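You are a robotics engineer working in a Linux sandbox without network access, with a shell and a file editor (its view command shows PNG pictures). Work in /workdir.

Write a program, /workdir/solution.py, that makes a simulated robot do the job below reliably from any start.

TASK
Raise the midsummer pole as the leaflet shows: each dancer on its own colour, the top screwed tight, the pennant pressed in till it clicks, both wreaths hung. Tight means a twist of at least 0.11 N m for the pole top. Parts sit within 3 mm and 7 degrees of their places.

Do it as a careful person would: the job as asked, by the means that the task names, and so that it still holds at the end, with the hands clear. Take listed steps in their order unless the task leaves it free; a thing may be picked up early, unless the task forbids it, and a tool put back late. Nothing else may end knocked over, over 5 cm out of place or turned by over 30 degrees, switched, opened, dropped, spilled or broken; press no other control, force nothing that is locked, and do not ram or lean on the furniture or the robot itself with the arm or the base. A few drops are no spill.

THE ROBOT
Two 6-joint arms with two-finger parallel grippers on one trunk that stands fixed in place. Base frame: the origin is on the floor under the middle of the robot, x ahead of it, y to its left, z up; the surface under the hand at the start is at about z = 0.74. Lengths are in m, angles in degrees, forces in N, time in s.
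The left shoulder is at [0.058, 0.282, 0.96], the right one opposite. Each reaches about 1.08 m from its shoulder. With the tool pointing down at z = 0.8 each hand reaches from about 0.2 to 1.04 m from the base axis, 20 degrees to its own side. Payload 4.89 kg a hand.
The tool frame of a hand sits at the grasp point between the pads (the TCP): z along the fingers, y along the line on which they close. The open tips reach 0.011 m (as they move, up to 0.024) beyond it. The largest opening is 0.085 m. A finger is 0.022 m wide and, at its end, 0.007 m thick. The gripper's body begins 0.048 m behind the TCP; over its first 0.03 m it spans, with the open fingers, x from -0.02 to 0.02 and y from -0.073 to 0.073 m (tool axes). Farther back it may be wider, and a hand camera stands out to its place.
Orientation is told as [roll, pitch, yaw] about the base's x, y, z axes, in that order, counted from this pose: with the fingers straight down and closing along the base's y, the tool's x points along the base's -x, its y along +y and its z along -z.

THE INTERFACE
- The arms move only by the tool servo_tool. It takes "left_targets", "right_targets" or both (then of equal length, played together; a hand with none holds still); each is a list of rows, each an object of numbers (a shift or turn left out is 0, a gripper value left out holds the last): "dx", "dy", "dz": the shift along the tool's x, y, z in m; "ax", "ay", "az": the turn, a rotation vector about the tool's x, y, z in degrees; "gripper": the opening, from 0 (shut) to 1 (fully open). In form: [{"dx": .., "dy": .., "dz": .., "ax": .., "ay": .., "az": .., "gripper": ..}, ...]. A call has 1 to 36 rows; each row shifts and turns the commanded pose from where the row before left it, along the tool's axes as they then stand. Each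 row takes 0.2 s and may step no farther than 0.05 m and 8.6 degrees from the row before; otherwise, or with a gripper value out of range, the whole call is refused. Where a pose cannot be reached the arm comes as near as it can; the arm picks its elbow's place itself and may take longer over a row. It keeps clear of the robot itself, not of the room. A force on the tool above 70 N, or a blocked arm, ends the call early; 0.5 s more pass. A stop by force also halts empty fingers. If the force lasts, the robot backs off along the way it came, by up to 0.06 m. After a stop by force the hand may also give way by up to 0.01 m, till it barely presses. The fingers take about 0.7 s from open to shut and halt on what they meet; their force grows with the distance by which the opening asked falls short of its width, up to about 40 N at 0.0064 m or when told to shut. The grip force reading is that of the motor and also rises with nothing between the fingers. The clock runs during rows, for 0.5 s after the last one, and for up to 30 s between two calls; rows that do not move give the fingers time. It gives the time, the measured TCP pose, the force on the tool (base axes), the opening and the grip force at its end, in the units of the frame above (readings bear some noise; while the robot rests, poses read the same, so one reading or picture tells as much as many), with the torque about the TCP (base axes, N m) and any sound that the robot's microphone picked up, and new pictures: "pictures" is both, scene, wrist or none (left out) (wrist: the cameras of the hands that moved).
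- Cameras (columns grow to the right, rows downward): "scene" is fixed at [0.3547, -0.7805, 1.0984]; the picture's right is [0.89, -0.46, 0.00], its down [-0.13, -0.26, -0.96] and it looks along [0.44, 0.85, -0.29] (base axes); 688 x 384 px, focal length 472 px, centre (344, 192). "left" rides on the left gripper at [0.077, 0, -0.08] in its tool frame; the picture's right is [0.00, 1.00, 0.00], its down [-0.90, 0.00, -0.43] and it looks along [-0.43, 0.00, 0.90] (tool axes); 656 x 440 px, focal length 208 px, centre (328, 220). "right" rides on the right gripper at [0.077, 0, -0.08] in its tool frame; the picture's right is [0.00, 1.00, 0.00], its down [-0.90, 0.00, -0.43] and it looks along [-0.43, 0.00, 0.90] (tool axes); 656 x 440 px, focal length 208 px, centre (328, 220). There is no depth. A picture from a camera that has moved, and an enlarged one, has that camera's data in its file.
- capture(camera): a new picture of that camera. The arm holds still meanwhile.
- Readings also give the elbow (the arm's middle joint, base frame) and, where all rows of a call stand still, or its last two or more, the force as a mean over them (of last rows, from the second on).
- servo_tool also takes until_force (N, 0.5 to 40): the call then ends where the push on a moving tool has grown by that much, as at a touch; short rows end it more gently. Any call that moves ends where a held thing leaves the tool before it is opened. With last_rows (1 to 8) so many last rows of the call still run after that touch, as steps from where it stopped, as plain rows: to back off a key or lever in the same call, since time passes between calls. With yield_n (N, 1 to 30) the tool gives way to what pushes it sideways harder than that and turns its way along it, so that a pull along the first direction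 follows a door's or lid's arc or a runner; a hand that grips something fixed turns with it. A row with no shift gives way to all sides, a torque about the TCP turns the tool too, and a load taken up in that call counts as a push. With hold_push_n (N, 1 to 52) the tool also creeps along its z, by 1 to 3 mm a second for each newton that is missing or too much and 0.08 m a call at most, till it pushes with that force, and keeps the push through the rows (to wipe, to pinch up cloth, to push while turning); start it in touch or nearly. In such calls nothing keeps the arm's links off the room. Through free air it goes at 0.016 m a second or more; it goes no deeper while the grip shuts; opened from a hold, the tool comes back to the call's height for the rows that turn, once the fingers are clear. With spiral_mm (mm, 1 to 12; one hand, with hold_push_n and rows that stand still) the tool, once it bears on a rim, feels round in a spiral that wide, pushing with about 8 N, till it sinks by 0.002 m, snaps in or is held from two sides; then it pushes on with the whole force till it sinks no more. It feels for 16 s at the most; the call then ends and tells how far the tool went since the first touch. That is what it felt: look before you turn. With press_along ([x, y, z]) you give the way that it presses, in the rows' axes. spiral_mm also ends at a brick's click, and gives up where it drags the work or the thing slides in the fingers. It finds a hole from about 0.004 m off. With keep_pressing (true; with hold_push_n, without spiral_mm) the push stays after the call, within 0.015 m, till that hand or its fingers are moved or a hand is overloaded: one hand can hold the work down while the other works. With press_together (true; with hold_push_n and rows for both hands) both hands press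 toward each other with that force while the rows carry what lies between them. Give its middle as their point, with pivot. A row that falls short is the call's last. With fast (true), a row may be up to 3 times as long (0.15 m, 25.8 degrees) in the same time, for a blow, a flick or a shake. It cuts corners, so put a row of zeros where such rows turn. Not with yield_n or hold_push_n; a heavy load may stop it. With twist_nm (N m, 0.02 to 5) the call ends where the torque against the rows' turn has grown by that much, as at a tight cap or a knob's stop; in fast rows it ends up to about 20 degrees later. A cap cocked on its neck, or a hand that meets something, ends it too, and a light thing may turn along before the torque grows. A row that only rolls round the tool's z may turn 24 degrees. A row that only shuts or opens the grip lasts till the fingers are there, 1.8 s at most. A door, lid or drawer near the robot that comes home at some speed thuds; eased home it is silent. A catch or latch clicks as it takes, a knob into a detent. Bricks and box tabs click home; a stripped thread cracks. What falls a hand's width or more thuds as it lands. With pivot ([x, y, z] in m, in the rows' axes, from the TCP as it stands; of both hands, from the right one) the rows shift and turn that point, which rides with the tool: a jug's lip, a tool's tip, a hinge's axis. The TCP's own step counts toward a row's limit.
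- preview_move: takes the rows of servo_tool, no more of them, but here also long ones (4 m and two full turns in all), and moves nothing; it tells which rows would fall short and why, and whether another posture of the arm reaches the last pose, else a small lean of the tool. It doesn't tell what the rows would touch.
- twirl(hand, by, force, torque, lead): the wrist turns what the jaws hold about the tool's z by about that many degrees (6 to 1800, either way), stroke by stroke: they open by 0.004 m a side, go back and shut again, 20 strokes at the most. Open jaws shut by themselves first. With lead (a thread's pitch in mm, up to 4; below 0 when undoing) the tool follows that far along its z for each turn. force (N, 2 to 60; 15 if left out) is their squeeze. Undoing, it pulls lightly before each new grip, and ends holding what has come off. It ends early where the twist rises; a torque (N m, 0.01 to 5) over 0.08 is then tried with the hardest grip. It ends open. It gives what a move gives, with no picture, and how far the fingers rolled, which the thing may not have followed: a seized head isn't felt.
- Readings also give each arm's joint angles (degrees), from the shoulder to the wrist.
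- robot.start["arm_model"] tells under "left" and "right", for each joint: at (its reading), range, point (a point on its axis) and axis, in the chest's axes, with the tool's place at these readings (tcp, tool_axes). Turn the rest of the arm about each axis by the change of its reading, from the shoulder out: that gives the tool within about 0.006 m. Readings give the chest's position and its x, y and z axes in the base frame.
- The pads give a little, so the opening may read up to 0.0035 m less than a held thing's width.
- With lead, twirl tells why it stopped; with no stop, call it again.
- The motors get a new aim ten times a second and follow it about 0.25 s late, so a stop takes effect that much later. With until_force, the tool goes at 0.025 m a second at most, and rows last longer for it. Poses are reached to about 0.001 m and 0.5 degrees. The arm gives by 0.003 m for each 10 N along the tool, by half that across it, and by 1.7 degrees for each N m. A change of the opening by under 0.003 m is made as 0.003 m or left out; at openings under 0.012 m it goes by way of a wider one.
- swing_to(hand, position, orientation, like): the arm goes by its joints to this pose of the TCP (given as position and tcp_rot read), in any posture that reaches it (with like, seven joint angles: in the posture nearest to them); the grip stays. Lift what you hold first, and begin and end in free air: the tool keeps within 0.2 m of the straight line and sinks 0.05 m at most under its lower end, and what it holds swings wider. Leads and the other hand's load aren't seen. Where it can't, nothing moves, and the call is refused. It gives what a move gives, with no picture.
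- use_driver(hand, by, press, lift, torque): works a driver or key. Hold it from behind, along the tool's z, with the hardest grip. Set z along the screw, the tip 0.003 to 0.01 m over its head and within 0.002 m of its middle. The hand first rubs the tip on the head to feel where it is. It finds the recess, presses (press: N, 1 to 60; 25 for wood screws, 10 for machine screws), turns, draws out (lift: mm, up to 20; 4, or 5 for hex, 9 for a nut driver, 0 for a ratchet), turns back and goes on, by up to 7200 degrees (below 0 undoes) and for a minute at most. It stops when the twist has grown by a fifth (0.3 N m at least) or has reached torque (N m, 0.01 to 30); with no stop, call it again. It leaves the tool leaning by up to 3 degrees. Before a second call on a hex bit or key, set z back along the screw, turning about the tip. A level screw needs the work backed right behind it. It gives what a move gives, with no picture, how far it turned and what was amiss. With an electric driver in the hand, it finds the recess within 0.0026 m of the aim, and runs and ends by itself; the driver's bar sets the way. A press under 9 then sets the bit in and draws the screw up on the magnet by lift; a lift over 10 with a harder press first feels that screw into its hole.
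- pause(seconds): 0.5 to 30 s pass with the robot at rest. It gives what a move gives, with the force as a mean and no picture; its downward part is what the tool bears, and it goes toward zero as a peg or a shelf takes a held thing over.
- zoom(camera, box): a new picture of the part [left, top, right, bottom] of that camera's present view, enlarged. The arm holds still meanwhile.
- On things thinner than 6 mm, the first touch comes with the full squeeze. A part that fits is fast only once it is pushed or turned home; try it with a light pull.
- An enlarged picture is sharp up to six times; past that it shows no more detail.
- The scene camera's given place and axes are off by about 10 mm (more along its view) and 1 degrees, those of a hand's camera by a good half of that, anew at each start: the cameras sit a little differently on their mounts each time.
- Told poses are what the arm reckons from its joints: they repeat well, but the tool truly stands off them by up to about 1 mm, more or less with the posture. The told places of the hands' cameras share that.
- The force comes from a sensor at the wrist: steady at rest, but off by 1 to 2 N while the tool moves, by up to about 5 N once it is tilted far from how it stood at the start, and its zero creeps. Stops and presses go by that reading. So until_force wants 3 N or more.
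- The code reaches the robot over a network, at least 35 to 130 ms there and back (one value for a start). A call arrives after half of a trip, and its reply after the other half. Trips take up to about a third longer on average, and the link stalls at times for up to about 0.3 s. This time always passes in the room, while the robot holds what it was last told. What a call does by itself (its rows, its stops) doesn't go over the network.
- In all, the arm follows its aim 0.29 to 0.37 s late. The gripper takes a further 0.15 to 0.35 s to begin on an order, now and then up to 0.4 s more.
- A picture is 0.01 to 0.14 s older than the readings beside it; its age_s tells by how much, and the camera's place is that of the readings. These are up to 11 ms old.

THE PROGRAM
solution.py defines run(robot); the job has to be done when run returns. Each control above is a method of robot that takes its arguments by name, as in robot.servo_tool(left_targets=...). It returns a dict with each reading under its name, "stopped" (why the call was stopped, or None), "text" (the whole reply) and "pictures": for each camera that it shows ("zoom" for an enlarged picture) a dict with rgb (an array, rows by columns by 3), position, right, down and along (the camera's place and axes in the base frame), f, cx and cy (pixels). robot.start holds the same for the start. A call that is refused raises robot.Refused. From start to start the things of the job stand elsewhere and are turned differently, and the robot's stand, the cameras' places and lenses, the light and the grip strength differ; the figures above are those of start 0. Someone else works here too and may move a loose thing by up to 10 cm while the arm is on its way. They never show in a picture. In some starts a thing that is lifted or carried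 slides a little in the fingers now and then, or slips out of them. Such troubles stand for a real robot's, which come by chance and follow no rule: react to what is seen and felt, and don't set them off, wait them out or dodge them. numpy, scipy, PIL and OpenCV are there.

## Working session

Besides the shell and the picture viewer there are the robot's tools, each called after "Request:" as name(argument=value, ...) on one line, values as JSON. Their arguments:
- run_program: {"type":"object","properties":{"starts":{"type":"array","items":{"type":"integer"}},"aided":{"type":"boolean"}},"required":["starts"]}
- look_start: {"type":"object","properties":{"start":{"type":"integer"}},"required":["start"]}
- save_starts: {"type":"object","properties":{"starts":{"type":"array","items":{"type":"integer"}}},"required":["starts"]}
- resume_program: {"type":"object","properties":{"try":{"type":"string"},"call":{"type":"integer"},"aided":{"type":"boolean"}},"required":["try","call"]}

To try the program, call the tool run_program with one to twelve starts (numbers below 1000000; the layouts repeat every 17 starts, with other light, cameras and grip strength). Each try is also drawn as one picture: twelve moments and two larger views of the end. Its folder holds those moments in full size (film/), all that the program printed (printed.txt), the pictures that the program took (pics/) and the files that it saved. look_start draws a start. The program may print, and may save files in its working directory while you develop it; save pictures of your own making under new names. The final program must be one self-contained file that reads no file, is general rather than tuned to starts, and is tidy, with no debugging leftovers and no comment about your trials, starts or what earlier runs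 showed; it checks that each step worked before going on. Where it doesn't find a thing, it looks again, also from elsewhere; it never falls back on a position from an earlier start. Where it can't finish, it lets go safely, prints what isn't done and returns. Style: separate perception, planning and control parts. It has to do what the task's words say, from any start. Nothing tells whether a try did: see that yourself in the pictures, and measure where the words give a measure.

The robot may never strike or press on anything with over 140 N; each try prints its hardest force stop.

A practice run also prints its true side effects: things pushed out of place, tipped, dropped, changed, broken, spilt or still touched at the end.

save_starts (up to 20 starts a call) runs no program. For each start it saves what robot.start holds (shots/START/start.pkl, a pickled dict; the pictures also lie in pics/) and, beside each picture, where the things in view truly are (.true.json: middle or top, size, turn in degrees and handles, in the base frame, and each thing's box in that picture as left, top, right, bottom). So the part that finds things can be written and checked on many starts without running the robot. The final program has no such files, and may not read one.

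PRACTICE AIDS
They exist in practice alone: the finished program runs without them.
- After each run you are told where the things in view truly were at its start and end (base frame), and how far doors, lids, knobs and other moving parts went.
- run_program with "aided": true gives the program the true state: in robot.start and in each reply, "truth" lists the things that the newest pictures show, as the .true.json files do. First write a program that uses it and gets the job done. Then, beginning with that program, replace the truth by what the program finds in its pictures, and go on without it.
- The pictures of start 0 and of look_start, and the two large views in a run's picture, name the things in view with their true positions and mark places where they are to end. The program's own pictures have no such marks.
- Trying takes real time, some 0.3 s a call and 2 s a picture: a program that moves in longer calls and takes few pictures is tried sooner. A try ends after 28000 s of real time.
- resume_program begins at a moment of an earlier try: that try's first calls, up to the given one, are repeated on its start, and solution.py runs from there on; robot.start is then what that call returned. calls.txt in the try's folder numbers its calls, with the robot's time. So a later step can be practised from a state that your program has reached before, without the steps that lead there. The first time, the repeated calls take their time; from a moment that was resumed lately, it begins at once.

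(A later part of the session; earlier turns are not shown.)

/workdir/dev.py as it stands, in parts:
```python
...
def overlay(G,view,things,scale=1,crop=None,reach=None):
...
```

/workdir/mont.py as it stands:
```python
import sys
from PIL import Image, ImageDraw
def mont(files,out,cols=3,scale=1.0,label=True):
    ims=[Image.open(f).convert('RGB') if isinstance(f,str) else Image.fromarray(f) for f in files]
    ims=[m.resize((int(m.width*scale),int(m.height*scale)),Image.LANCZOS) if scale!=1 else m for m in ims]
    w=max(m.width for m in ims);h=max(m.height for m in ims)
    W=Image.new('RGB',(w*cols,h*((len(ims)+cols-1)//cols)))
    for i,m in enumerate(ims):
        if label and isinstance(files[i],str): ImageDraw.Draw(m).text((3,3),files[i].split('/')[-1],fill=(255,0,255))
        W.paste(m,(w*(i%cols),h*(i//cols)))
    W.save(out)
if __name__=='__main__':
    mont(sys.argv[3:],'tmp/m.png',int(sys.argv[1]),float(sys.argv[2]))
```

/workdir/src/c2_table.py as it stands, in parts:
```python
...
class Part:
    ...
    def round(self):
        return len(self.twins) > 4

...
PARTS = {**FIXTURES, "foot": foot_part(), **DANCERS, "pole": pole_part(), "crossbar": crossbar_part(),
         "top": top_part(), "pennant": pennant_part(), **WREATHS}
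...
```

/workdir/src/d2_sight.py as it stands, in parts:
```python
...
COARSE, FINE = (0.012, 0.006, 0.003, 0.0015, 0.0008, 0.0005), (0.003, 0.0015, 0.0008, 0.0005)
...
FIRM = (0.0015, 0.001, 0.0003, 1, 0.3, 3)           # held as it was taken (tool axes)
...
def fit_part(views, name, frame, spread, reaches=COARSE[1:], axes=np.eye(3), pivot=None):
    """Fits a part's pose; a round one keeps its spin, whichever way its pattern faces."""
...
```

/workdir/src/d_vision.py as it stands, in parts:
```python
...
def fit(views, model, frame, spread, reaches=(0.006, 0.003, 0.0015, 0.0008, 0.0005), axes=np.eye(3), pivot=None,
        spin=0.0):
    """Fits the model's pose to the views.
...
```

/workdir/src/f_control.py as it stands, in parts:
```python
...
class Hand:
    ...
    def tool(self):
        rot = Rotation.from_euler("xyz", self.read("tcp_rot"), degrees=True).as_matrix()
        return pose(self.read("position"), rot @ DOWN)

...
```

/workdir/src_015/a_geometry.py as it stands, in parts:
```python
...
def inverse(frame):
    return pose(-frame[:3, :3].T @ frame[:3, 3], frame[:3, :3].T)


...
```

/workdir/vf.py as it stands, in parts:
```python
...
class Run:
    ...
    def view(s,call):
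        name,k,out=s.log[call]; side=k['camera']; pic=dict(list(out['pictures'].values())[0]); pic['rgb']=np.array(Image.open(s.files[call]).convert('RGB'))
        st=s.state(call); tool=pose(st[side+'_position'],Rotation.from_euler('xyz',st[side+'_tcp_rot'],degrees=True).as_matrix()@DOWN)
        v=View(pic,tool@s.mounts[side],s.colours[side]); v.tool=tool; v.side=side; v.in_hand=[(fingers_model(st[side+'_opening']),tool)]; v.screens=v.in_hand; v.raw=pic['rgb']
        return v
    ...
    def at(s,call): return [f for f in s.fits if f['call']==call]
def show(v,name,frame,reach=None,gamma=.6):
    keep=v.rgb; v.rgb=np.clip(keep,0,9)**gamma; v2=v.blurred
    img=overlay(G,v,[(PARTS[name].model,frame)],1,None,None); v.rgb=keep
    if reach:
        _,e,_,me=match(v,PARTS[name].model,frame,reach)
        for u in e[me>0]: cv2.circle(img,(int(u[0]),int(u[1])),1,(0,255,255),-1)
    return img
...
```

Request:
run_program(starts=[0,2,4,6])

```text
start 0: the program ran to its end; ended at 1337 s after 585 calls; force stops 0; side effects: none; picture: runs/017_start0/film.png
truly, at the start (base frame, m): maypole foot middle [0.788, 0.043, 0.756], turned 178.0 degrees; peg dancer middle [0.921, 0.183, 0.766], turned -146.0 degrees; peg dancer middle [0.676, -0.112, 0.766], turned -149.0 degrees; peg dancer middle [0.662, -0.025, 0.766], turned -141.0 degrees; peg dancer middle [0.651, 0.175, 0.766], turned -129.0 degrees; peg dancer middle [0.813, 0.467, 0.766], turned 96.0 degrees; garlanded pole middle [0.81, -0.29, 0.842], turned -90.0 degrees; crossbar middle [0.714, -0.315, 0.746], turned 142.0 degrees; flower wreath middle [0.731, 0.396, 0.747], turned 165.0 degrees; flower wreath middle [0.826, 0.226, 0.747], turned 134.0 degrees; pole top middle [0.804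, -0.08, 0.752], turned -138.0 degrees; pennant middle [0.835, -0.206, 0.777], turned 10.0 degrees; address label middle [0.785, 0.62, 0.815], turned -90.0 degrees; leaflet middle [1.02, -0.125, 0.873], turned -82.0 degrees; label feeder middle [0.811, 0.62, 0.777], turned -90.0 degrees
truly, at the end (base frame, m): maypole foot middle [0.71, 0.069, 0.756], turned 91.0 degrees; peg dancer middle [0.657, 0.067, 0.788], turned -142.0 degrees; peg dancer middle [0.695, 0.018, 0.788], turned -147.0 degrees; peg dancer middle [0.753, 0.038, 0.788], turned -139.0 degrees; peg dancer middle [0.752, 0.101, 0.788], turned -128.0 degrees; peg dancer middle [0.692, 0.118, 0.788], turned -172.0 degrees; garlanded pole middle [0.71, 0.069, 0.84], turned -90.0 degrees; crossbar middle [0.71, 0.069, 0.918], turned 91.0 degrees; flower wreath middle [0.708, 0.14, 0.886], turned 91.0 degrees; flower wreath middle [0.712, -0.005, 0.886], turned 91.0 degrees; pole top middle [0.71, 0.069, 0.951], turned 140.0 degrees; pennant middle [0.709, 0.093, 1.0], turned 91.0 degrees; address label middle [0.785, 0.62, 0.815], turned -90.0 degrees
truly, parts that move: green mailer right inner wall turns from 90 (shut) to 0 (open) degrees: 0 at the start, 0 to 0 on the way, 0 at the end; green mailer right wall top turns from 90 (shut) to 0 (open) degrees: 0 at the start, 0 to 0 on the way, 0 at the end; green mailer right outer wall turns from 90 (shut) to 0 (open) degrees: -0 at the start, -0 to -0 on the way, -0 at the end
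Mishap: the top does not go in
The pole stands.
at ['324']
sim 1337 cpu 154 calls 586

start 2: the program ran to its end; ended at 523 s after 226 calls; force stops 0; side effects: none; picture: runs/017_start2/film.png
truly, at the start (base frame, m): maypole foot middle [0.881, 0.104, 0.756], turned 149.0 degrees; peg dancer middle [0.917, 0.302, 0.766], turned 43.0 degrees; peg dancer middle [0.665, 0.475, 0.766], turned -153.0 degrees; peg dancer middle [0.764, 0.244, 0.766], turned 74.0 degrees; peg dancer middle [0.877, 0.38, 0.766], turned -81.0 degrees; peg dancer middle [0.714, 0.253, 0.766], turned -20.0 degrees; garlanded pole middle [0.81, -0.24, 0.842], turned -90.0 degrees; crossbar middle [0.708, -0.186, 0.746], turned -53.0 degrees; flower wreath middle [0.668, 0.392, 0.747], turned 33.0 degrees; flower wreath middle [0.793, 0.337, 0.747], turned -115.0 degrees; pole top middle [0.669, 0.065, 0.752], turned 2.0 degrees; pennant middle [0.835, -0.156, 0.777], turned 10.0 degrees
truly, at the end (base frame, m): maypole foot middle [0.741, -0.03, 0.756], turned 90.0 degrees; peg dancer middle [0.689, -0.03, 0.788], turned -87.0 degrees; peg dancer middle [0.725, -0.081, 0.788], turned 172.0 degrees; peg dancer middle [0.784, -0.062, 0.788], turned 70.0 degrees; peg dancer middle [0.784, 0.001, 0.788], turned -81.0 degrees; peg dancer middle [0.725, 0.02, 0.788], turned -21.0 degrees; garlanded pole middle [0.81, -0.24, 0.842], turned -90.0 degrees; crossbar middle [0.708, -0.186, 0.746], turned -53.0 degrees; flower wreath middle [0.668, 0.392, 0.747], turned 33.0 degrees; flower wreath middle [0.79, 0.337, 0.747], turned -109.0 degrees; pole top middle [0.741, 0.176, 0.751], turned -81.0 degrees; pennant middle [0.835, -0.156, 0.777], turned 10.0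 degrees
truly, parts that move: green mailer right inner wall turns from 90 (shut) to 0 (open) degrees: 0 at the start, 0 to 0 on the way, 0 at the end; green mailer right wall top turns from 90 (shut) to 0 (open) degrees: 0 at the start, 0 to 0 on the way, 0 at the end
Mishap: the red dancer slipped out of the fingers
Mishap: the fingers missed the right wreath
Not done: fitting the pole, fitting the crossbar, fitting the top, fitting the pennant, fitting the left wreath, fitting the right wreath, tightening the top, pressing the pennant home
at ['136', '222']
sim 523 cpu 109 calls 227

start 4: the program ran to its end; ended at 999 s after 475 calls; force stops 0; side effects: none; picture: runs/017_start4/film.png
truly, at the start (base frame, m): maypole foot middle [0.9, -0.036, 0.756], turned 128.0 degrees; peg dancer middle [0.792, -0.198, 0.766], turned 117.0 degrees; peg dancer middle [0.813, 0.112, 0.766], turned -83.0 degrees; peg dancer middle [0.75, 0.003, 0.766], turned 134.0 degrees; peg dancer middle [0.726, -0.13, 0.766], turned 4.0 degrees; peg dancer middle [0.791, 0.213, 0.766], turned -37.0 degrees; garlanded pole middle [0.81, -0.34, 0.842], turned -90.0 degrees; crossbar middle [0.697, -0.255, 0.746], turned -97.0 degrees; flower wreath middle [0.965, 0.239, 0.747], turned -94.0 degrees; flower wreath middle [0.67, 0.008, 0.747], turned -94.0 degrees; pole top middle [0.877, -0.377, 0.752], turned 46.0 degrees; pennant middle [0.835, -0.256, 0.777], turned 10.0 degrees
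truly, at the end (base frame, m): maypole foot middle [0.78, -0.042, 0.756], turned 90.0 degrees; peg dancer middle [0.728, -0.042, 0.788], turned 147.0 degrees; peg dancer middle [0.764, -0.092, 0.788], turned -85.0 degrees; peg dancer middle [0.823, -0.073, 0.788], turned 128.0 degrees; peg dancer middle [0.823, -0.011, 0.788], turned 3.0 degrees; peg dancer middle [0.764, 0.008, 0.788], turned -38.0 degrees; garlanded pole middle [0.78, -0.042, 0.84], turned -92.0 degrees; crossbar middle [0.78, -0.042, 0.918], turned -93.0 degrees; flower wreath middle [0.783, 0.03, 0.886], turned -93.0 degrees; flower wreath middle [0.777, -0.114, 0.886], turned 87.0 degrees; pole top middle [0.78, -0.042, 0.951], turned 158.0 degrees; pennant middle [0.78, -0.018, 1.0], turned 90.0 degrees; address label middle [0.785, 0.57, 0.815], turned -90.0 degrees
truly, parts that move: green mailer right inner wall turns from 90 (shut) to 0 (open) degrees: 0 at the start, 0 to 0 on the way, 0 at the end
The pole stands.
sim 999 cpu 110 calls 476

start 6: the program ran to its end; ended at 905 s after 443 calls; force stops 0; side effects: none; picture: runs/017_start6/film.png
truly, at the start (base frame, m): maypole foot middle [0.903, 0.016, 0.756], turned 21.0 degrees; peg dancer middle [0.666, -0.028, 0.766], turned -61.0 degrees; peg dancer middle [0.654, 0.19, 0.766], turned -23.0 degrees; peg dancer middle [0.872, 0.461, 0.766], turned -155.0 degrees; peg dancer middle [0.766, 0.269, 0.766], turned 174.0 degrees; peg dancer middle [0.678, 0.363, 0.766], turned -86.0 degrees; garlanded pole middle [0.81, -0.19, 0.842], turned -90.0 degrees; crossbar middle [0.776, 0.167, 0.746], turned 162.0 degrees; flower wreath middle [0.66, 0.271, 0.747], turned 122.0 degrees; flower wreath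 middle [0.957, 0.262, 0.747], turned 169.0 degrees; pole top middle [0.882, -0.222, 0.752], turned 56.0 degrees; pennant middle [0.835, -0.106, 0.777], turned 10.0 degrees
truly, at the end (base frame, m): maypole foot middle [0.708, 0.07, 0.756], turned 82.0 degrees; peg dancer middle [0.656, 0.077, 0.788], turned -70.0 degrees; peg dancer middle [0.685, 0.022, 0.788], turned -31.0 degrees; peg dancer middle [0.747, 0.034, 0.788], turned -162.0 degrees; peg dancer middle [0.755, 0.095, 0.788], turned 166.0 degrees; peg dancer middle [0.698, 0.123, 0.788], turned -94.0 degrees; garlanded pole middle [0.708, 0.07, 0.84], turned -100.0 degrees; crossbar middle [0.709, 0.07, 0.918], turned 80.0 degrees; flower wreath middle [0.721, 0.143, 0.886], turned 80.0 degrees; flower wreath middle [0.697, 0.0, 0.886], turned 80.0 degrees; pole top middle [0.708, 0.07, 0.951], turned 155.0 degrees; pennant middle [0.712, 0.095, 1.0], turned 83.0 degrees
truly, parts that move: green mailer right inner wall turns from 90 (shut) to 0 (open) degrees: 0 at the start, 0 to 0 on the way, 0 at the end
The pole stands.
sim 905 cpu 112 calls 444
```

View /workdir/runs/017_start0/film.png

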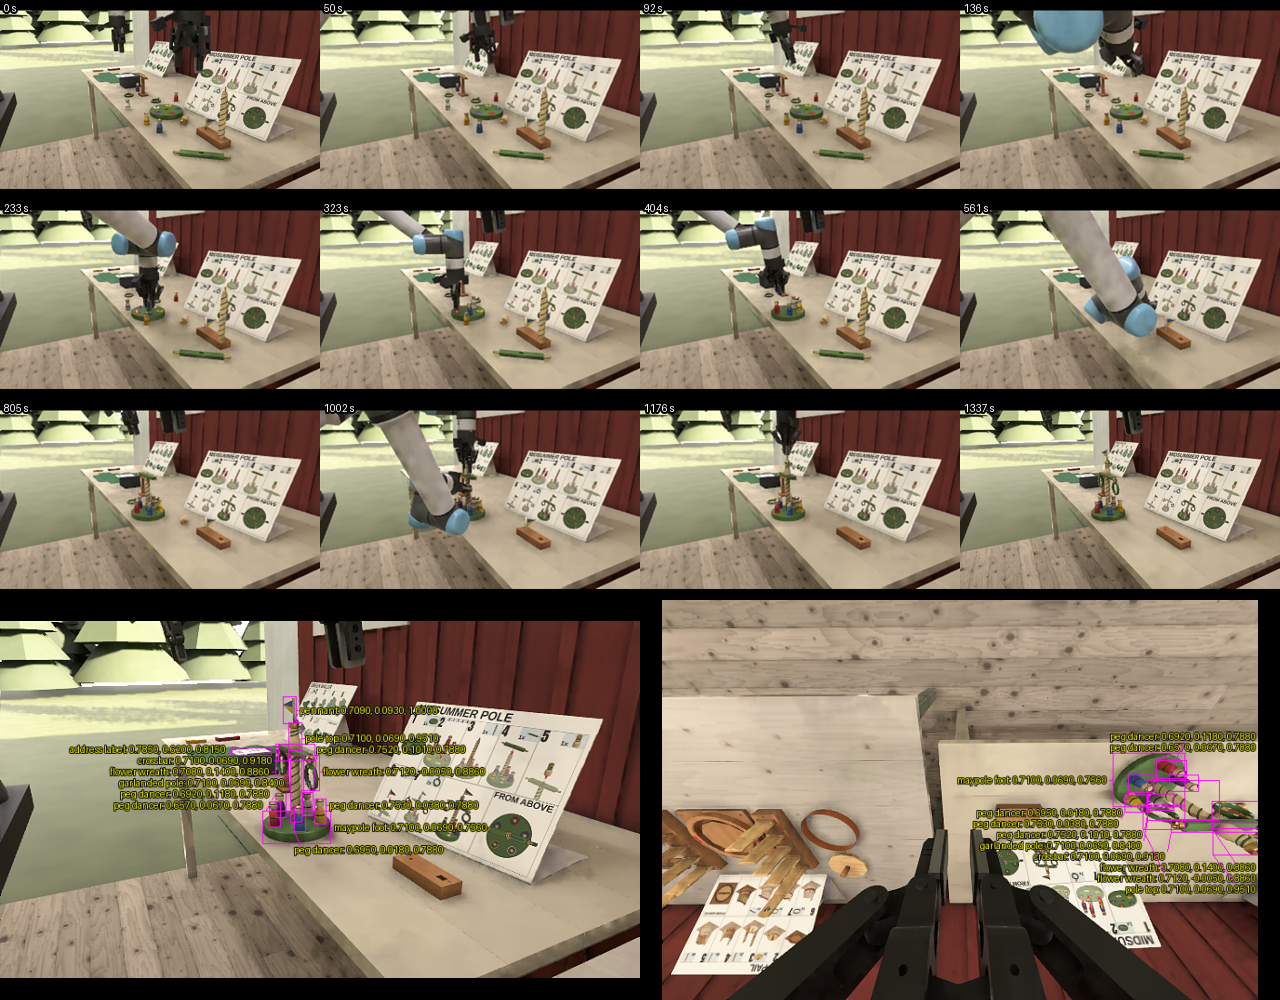

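```bash
cd /workdir; cp -r src src_017; awk '$1>=250 && $1<=335' runs/017_start0/trace.txt | cut -c1-140 | grep -v trim | head -50
```

```text
 250  548.3   ~ seat crossbar sup 0.93 sc 0.96 at [708.4 69.0 912.7] d [0.1 0.1 -0.0] [-0.1 0.1 0.1]
 250  548.3 fit_in top carry(4.0 right w26 c2.0 tilt48 sp16 goal[708 69 928])
 250  548.3   grasp right top carry(4.0 right w26 c2.0 tilt48 sp16 goal[708 69 928])
 251  556.6     travel right [775.7 -105.1 804.8] ->  lean 46 roll -27
 253  557.9     ~ level top sup 0.86 sc 0.91 at [823.9 -62.1 754.8] d [0.4 -0.4 0.0] [-0.0 0.0 0.1]
 256  564.3     feel [28.0 25.5 -36.7] 5 -> 0 at[803.4 -80.2 767.8] F[-1.3 0.6 -0.1] M[-0.12 -0.14 -0.11] w42.5
 257  566.5     shut ->  at[803.4 -80.1 767.7] F[-1.3 0.5 -0.1] M[-0.10 -0.12 -0.11] w25.9
 257  566.5   lift right top 
 258  568.9     feel [0.0 0.0 30.0] 12 -> 0 at[803.8 -79.9 797.6] F[-1.6 0.4 -1.0] M[-0.02 -0.21 -0.15] w25.9
 258  568.9   insert right  [708.7 53.8 954.2]
 260  578.0     travel right [709.2 54.3 988.1] ->  lean 48 roll 108
 261  578.0     ~ hand top sup 0.79 sc 0.84 at [707.8 77.2 963.5] d [7.0 0.2 4.5] [-0.0 10.1 -0.0]
 262  578.0     ~ level foot sup 0.88 sc 0.88 at [708.3 68.7 740.7] d [-0.2 -0.4 -0.0] [0.0 -0.0 -0.0]
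 264  583.2     ~ hand top sup 0.79 sc 0.80 at [707.9 68.6 951.1] d [0.0 0.0 -0.0] [-0.1 0.0 -0.0]
 265  583.2     ~ keyed pole sup 0.00 sc 0.00 at [708.3 68.0 745.2] d [0.0 0.0 0.0] [0.0 -0.0 0.0]
 268  589.8     feel [0.0 -0.0 -15.3] 4 0.002 -> 1 at[709.3 50.2 966.2] F[-1.2 0.2 -0.2] M[-0.06 -0.12 -0.11] w24.5
 269  607.4       !! ['the right tool went since the first touch: [0.0013, 0.001, 0.0]']
 269  607.4     spiral [0.9 -2.6 -1000.0] ->  at[710.8 51.2 964.3] F[-1.6 0.1 9.3] M[0.08 -0.12 -0.14] w24.0
 273  612.6     ~ hand top sup 0.81 sc 0.82 at [709.1 65.9 951.8] d [-1.8 0.1 -2.8] [0.3 2.7 0.2]
 274  612.6     ~ keyed pole sup 0.00 sc 0.00 at [708.3 68.0 745.2] d [0.0 0.0 0.0] [0.0 -0.0 0.0]
 277  620.2     feel [0.0 -0.0 -15.3] 4 0.002 -> 1 at[708.5 55.1 965.2] F[-1.0 0.1 1.0] M[-0.04 -0.09 -0.08] w24.0
 278  637.6       !! ['the right tool went since the first touch: [0.0012, 0.0012, 0.0001]']
 278  637.6     spiral [0.9 -2.6 -1000.0] ->  at[709.9 56.4 965.0] F[-1.2 0.2 7.5] M[0.02 -0.09 -0.11] w24.0
 282  642.8     ~ hand top sup 0.80 sc 0.82 at [708.0 68.5 951.2] d [-0.0 0.0 0.0] [-0.0 -0.0 -0.0]
 283  642.8     ~ keyed pole sup 0.00 sc 0.00 at [708.3 68.0 745.2] d [0.0 0.0 0.0] [0.0 -0.0 0.0]
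 288  652.0     feel [0.0 -0.0 -15.3] 4 0.002 -> 1 at[708.9 55.6 965.2] F[-0.5 0.2 1.1] M[-0.04 -0.04 -0.05] w24.0
 289  669.3       !! ['the right tool went since the first touch: [0.0011, 0.001, 0.0001]']
 289  669.3     spiral [0.9 -2.6 -1000.0] ->  at[710.0 56.9 965.1] F[-1.2 0.0 7.8] M[0.01 -0.09 -0.08] w24.0
 293  674.6     ~ hand top sup 0.76 sc 0.82 at [707.9 69.2 950.4] d [-0.0 0.0 0.0] [-0.0 -0.0 -0.0]
 294  674.6     ~ keyed pole sup 0.00 sc 0.00 at [708.3 68.0 745.2] d [0.0 0.0 0.0] [0.0 -0.0 0.0]
 299  684.0     feel [0.0 -0.0 -15.3] 4 0.002 -> 1 at[708.9 54.4 965.4] F[-0.7 0.2 1.3] M[-0.06 -0.06 -0.07] w24.0
 300  701.3       !! ['the right tool went since the first touch: [0.001, -0.0013, 0.0]']
 300  701.3     spiral [0.9 -2.6 -1000.0] ->  at[710.0 53.3 965.0] F[-1.3 0.4 8.1] M[0.05 -0.09 -0.10] w24.0
 304  706.6     ~ hand top sup 0.78 sc 0.85 at [708.0 68.3 950.4] d [-0.0 0.0 -0.0] [-0.0 0.0 -0.0]
 305  706.6     ~ keyed pole sup 0.00 sc 0.00 at [708.3 68.0 745.2] d [0.0 0.0 0.0] [0.0 -0.0 0.0]
 310  715.8     feel [0.0 -0.0 -15.3] 4 0.002 -> 1 at[709.3 55.1 965.3] F[-1.0 -0.1 1.5] M[-0.05 -0.09 -0.09] w24.0
 311  733.1       !! ['the right tool went since the first touch: [0.0014, 0.0018, 0.0]']
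 311  733.1     spiral [0.9 -2.6 -1000.0] ->  at[710.9 57.3 965.2] F[-1.4 -0.5 7.9] M[0.08 -0.11 -0.10] w24.0
 315  738.3     ~ hand top sup 0.76 sc 0.82 at [707.9 68.9 950.7] d [-0.0 0.0 -0.0] [-0.0 0.0 -0.0]
 316  738.3     ~ keyed pole sup 0.00 sc 0.00 at [708.3 68.0 745.2] d [0.0 0.0 0.0] [0.0 -0.0 0.0]
 321  747.5     feel [0.0 -0.0 -15.3] 4 0.002 -> 1 at[707.8 55.4 965.2] F[-1.2 0.3 1.5] M[-0.08 -0.12 -0.10] w24.0
 322  764.8       !! ['the right tool went since the first touch: [0.0012, -0.0016, 0.0001]']
 322  764.8     spiral [0.9 -2.6 -1000.0] ->  at[709.1 53.9 965.1] F[-1.2 0.5 7.3] M[0.03 -0.10 -0.11] w24.0
 324  768.1     MISHAP the top does not go in
 324  768.1 empty_hands
 324  768.1   set_down right  [823.9 -62.1 754.8]
 325  776.0     travel right [804.2 -80.0 793.2] ->  lean 46 roll -25
 326  776.0     ~ hand top sup 0.80 sc 0.92 at [823.1 -63.3 776.3] d [-0.0 0.0 0.0] [-0.0 -0.0 -0.0]
 328  782.2     feel [-0.0 -0.0 -14.0] 3 0.002 -> 1 at[803.1 -81.1 770.2] F[-1.2 0.7 -1.1] M[-0.05 -0.13 -0.19] w24.0
 331  786.3     ~ level top sup 0.51 sc 0.91 at [821.7 -64.5 754.8] d [-2.2 -2.4 -0.0] [0.0 -0.1 0.4]
```

```bash
cd /workdir; cat > t15.py <<'E'
from vf import *
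R=Run('017_start0'); ims=[]
for c in (261,264,282,315):
    f=R.at(c-1)[-1]; v=R.view(c-1); v.rgb=np.clip(v.rgb,0,9)**.55
    print(c,np.round((inverse(v.tool)@f['out'])[:3,[2,3]].T*[[1],[1e3]],3).tolist())
    ims.append(overlay(G,v,[(PARTS['top'].model,f['out'])],1,None,None))
mont(ims,'tmp/m.png',2,1)
E
python3 t15.py;  awk '$1>=345 && $1<=400' runs/017_start0/trace.txt | cut -c1-140 | grep -v trim | head -24
```

```text
261 [[0.618, 0.004, -0.786], [-2.817, -0.405, 33.061]]
264 [[0.618, 0.003, -0.787], [-2.816, -0.363, 33.058]]
282 [[0.579, 0.008, -0.815], [-4.644, -0.22, 30.226]]
315 [[0.579, 0.007, -0.815], [-4.677, -0.212, 30.217]]
 346  809.3   forget_moved 
 346  809.3     ~ find foot sup 0.62 sc 0.89 at [708.8 69.3 756.5] yaw 92 zz 1.00
 346  809.3     ~ level white dancer sup 0.22 sc 0.13 at [750.7 101.8 762.4] d [-0.0 -0.1 0.0] [-0.0 0.0 0.0]
 346  809.3   seek   
 346  809.3     ~ find white dancer None
 346  809.3   survey 
 348  824.4     travel right [800.0 -450.0 1100.0] ->  lean 16 roll -67
 351  829.6     travel right [680.0 80.0 1100.0] ->  lean 16 roll 84
 355  839.6     travel left [780.0 0.0 1100.0] ->  lean 16 roll -75
 358  843.6     travel left [820.0 300.0 1100.0] ->  lean 16 roll 1
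 362  848.9     travel left [800.0 620.0 1100.0] ->  lean 16 roll 80
 364  848.9   seek   
 364  848.9     ~ seat white dancer sup 0.55 sc 0.83 at [750.2 101.9 762.4] d [-0.6 0.3 0.0] [-0.0 -0.0 0.0]
 364  848.9 fit_in top carry(4.2 left w26 c2.0 tilt86 sp16 goal[709 69 928])
 364  848.9   grasp left top carry(4.2 left w26 c2.0 tilt86 sp16 goal[709 69 928])
 365  857.1     travel left [804.8 -80.1 818.1] ->  lean 8 roll 110
 367  858.4     ~ level top sup 0.89 sc 0.96 at [824.4 -61.9 754.7] d [2.7 2.6 -0.0] [0.0 -0.0 -0.4]
 369  864.0     feel [5.2 4.7 -49.5] 5 -> 0 at[812.9 -72.5 769.6] F[-0.3 -0.1 0.3] M[0.02 -0.03 0.02] w42.5
 370  865.6     shut ->  at[812.9 -72.5 769.7] F[-0.3 -0.6 0.3] M[0.08 -0.02 0.04] w24.0
 370  865.6   lift left top 
 371  868.0     feel [0.0 0.0 30.0] 12 -> 0 at[812.9 -72.2 799.3] F[-0.3 -0.3 -0.5] M[0.05 -0.03 0.00] w24.0
 371  868.0   insert left  [693.8 68.7 943.2]
 373  877.5     travel left [692.6 68.9 976.0] ->  lean 86 roll -2
 374  877.5     ~ hand top sup 0.84 sc 0.52 at [709.4 69.3 961.8] d [-0.1 0.2 0.0] [-0.0 0.1 0.5]
```

View /workdir/tmp/m.png

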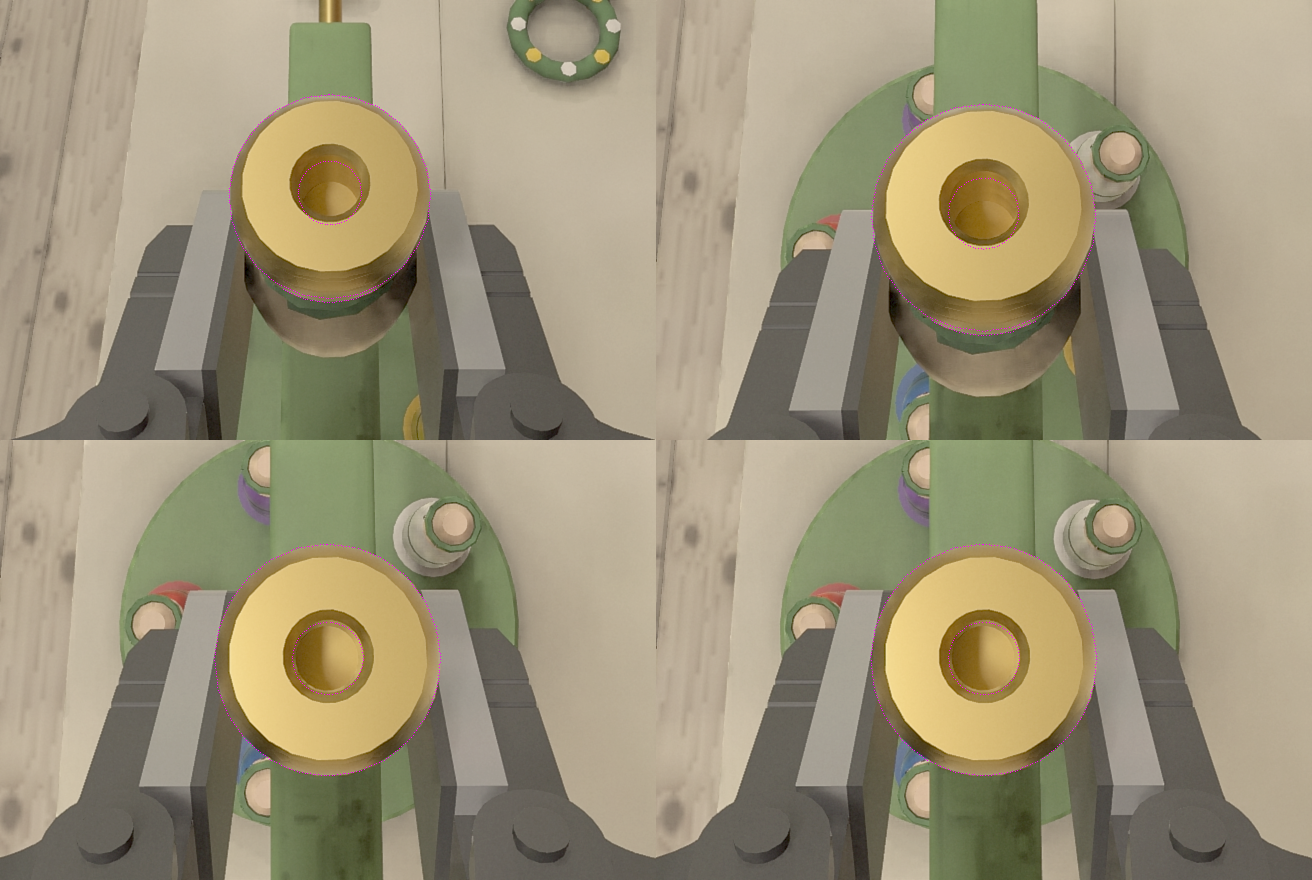

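```bash
cd /workdir; cat > t15.py <<'E'
from vf import *
ims=[]
for run,c in (('017_start0',261),('016_start0',266),('017_start0',374)):
    R=Run(run); f=R.at(c-1)[-1]; v=R.view(c-1); v.gloom=2; v.screens=v.in_hand[:1]
    r=fit_part([v],'top',f['frame'],FIRM,FINE,v.tool[:3,:3],f['pivot']); print(r.support,r.score)
    best=max((fit([v],PARTS['top'].model,r.frame@l,(1e-5,)*3+(.01,)*3,FINE,spin=40) for l in PARTS['top'].looks),key=merit_of)
    ims.append(show(v,'top',best.frame,.0006,.55))
R=Run('017_start4')
for f in [f for f in R.fits if f['name']=='top' and 'sup' not in f][:1]:
    v=R.view(f['call']); v.gloom=2; ims.append(show(v,'top',f['out'],.0006,.55))
mont(ims,'tmp/m.png',2,1)
E
python3 t15.py; grep -h -E "fit_in top|set_aside top|hand top" runs/01[567]_start*/trace.txt | cut -c1-130 | awk '/fit_in|set_aside/{n=0} n++<2'
```

```text
0.671875 0.827786851786581
0.7692307692307693 0.8270871000290609
0.8439716312056738 0.5183595471804344
 214  465.7 set_aside top carry(3.6 right w26 c2.0 tilt48 sp16 goal[710 -180 741])
 295  647.3 fit_in top carry(0.8 right w26 c0.0 tilt0 sp16 goal[719 19 927])
 255  586.4 fit_in top carry(4.1 right w26 c2.0 tilt48 sp16 goal[711 70 928])
 266  616.1     ~ hand top sup 0.77 sc 0.83 at [710.5 69.9 961.5] d [-0.2 -0.3 -0.1] [0.5 0.1 0.5]
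 176  396.6 set_aside top carry(5.8 left w26 c2.0 tilt86 sp16 goal[713 179 755])
 185  423.9     ~ hand top sup 0.85 sc 0.83 at [712.7 179.2 779.4] d [0.2 0.1 0.0] [-0.0 0.0 0.3]
 251  552.2 fit_in top carry(3.7 left w26 c2.0 tilt86 sp16 goal[741 -29 928])
 262  581.5     ~ hand top sup 0.89 sc 0.51 at [741.5 -28.9 962.0] d [-0.1 0.3 0.1] [-0.0 0.1 0.3]
 262  594.6 fit_in top carry(4.7 right w26 c2.0 tilt86 sp8 goal[780 -40 928])
 272  621.1     ~ hand top sup 0.78 sc 0.56 at [778.9 -39.4 961.9] d [-0.2 0.2 -0.1] [0.1 -0.1 -0.9]
 224  476.2 fit_in top carry(3.9 right w26 c2.0 tilt86 sp16 goal[711 70 928])
 237  508.9     ~ hand top sup 0.83 sc 0.52 at [711.1 69.5 961.3] d [0.0 -0.3 -0.1] [0.0 -0.1 -0.6]
 250  548.3 fit_in top carry(4.0 right w26 c2.0 tilt48 sp16 goal[708 69 928])
 261  578.0     ~ hand top sup 0.79 sc 0.84 at [707.8 77.2 963.5] d [7.0 0.2 4.5] [-0.0 10.1 -0.0]
 364  848.9 fit_in top carry(4.2 left w26 c2.0 tilt86 sp16 goal[709 69 928])
 374  877.5     ~ hand top sup 0.84 sc 0.52 at [709.4 69.3 961.8] d [-0.1 0.2 0.0] [-0.0 0.1 0.5]
 201  455.5 set_aside top carry(5.8 left w26 c2.0 tilt106 sp16 goal[713 180 755])
 211  488.1     ~ hand top sup 0.88 sc 0.66 at [713.1 179.7 778.3] d [0.0 0.1 0.1] [-0.0 0.1 -0.2]
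 265  579.9 fit_in top carry(4.7 right w26 c2.0 tilt86 sp8 goal[780 -41 928])
 274  605.3     ~ hand top sup 0.80 sc 0.56 at [780.0 -41.2 962.2] d [-0.8 -0.1 -0.1] [-0.1 -0.0 0.8]
 230  484.9 fit_in top carry(3.9 right w26 c2.0 tilt86 sp16 goal[710 71 928])
 242  516.5     ~ hand top sup 0.81 sc 0.52 at [709.5 71.5 961.5] d [-0.2 0.6 -0.1] [0.0 -0.0 -0.1]
```

View /workdir/tmp/m.png

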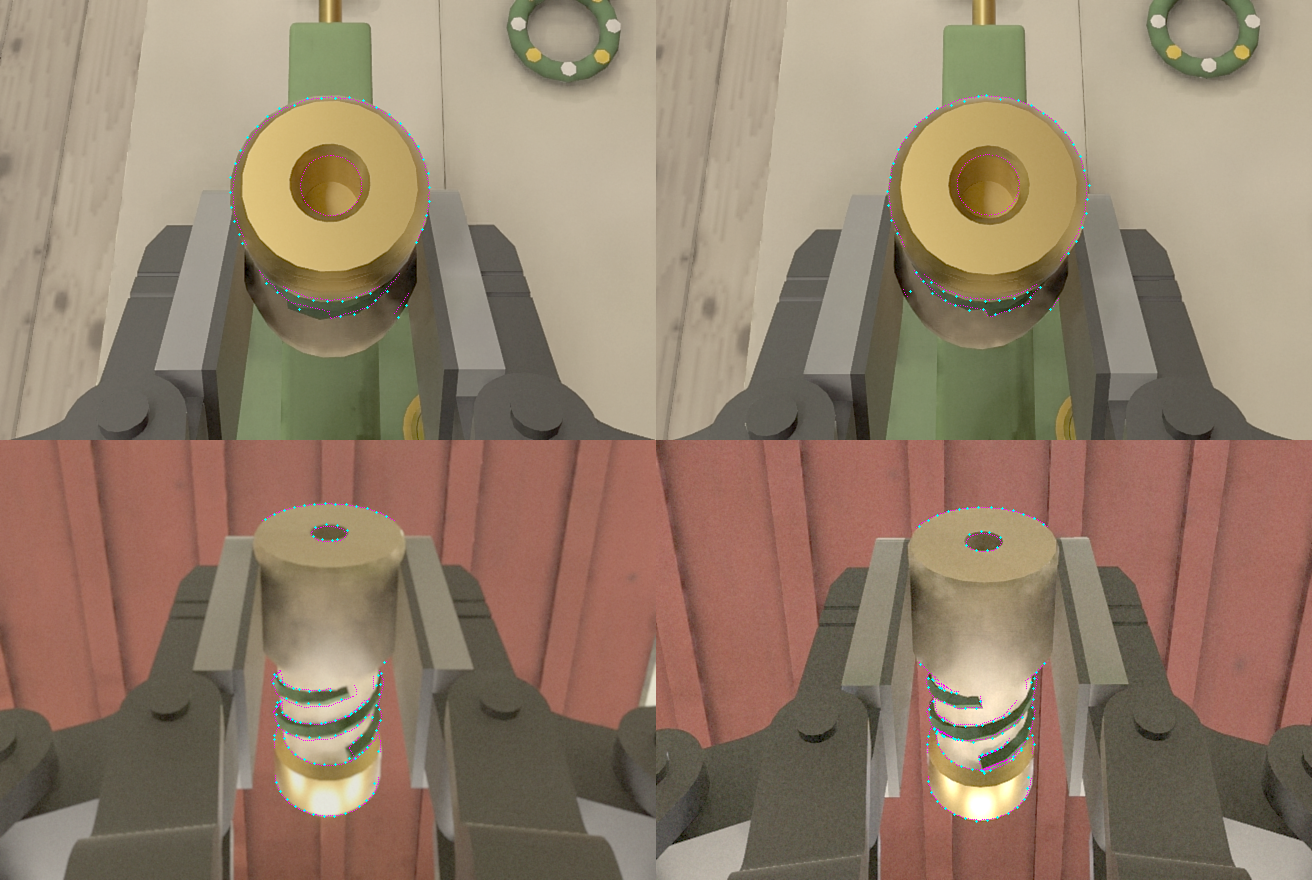

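```bash
cd /workdir; ls; wc -l src/*.py
```

```text
build.sh
dev.py
dev_tail.py
ds.py
kin.py
lv.py
mock.py
mont.py
pics
runs
shots
solution.py
src
src_015
src_017
start0
t1.py
t10.py
t11.py
t12.py
t13.py
t14.py
t15.py
t2.py
t3.py
t4.py
t5.py
t6.py
t7.py
t8.py
t9.py
tmp
tp.py
tq.py
truth.py
vf.py
x1.py
x2.py
xb.sh
xlib.py
xsee.py
   111 src/a_geometry.py
    98 src/b_mesh.py
   171 src/c2_table.py
   110 src/c_parts.py
   156 src/d2_sight.py
   382 src/d_vision.py
   506 src/e_plan.py
   145 src/f_control.py
   521 src/g_job.py
  2200 total
```

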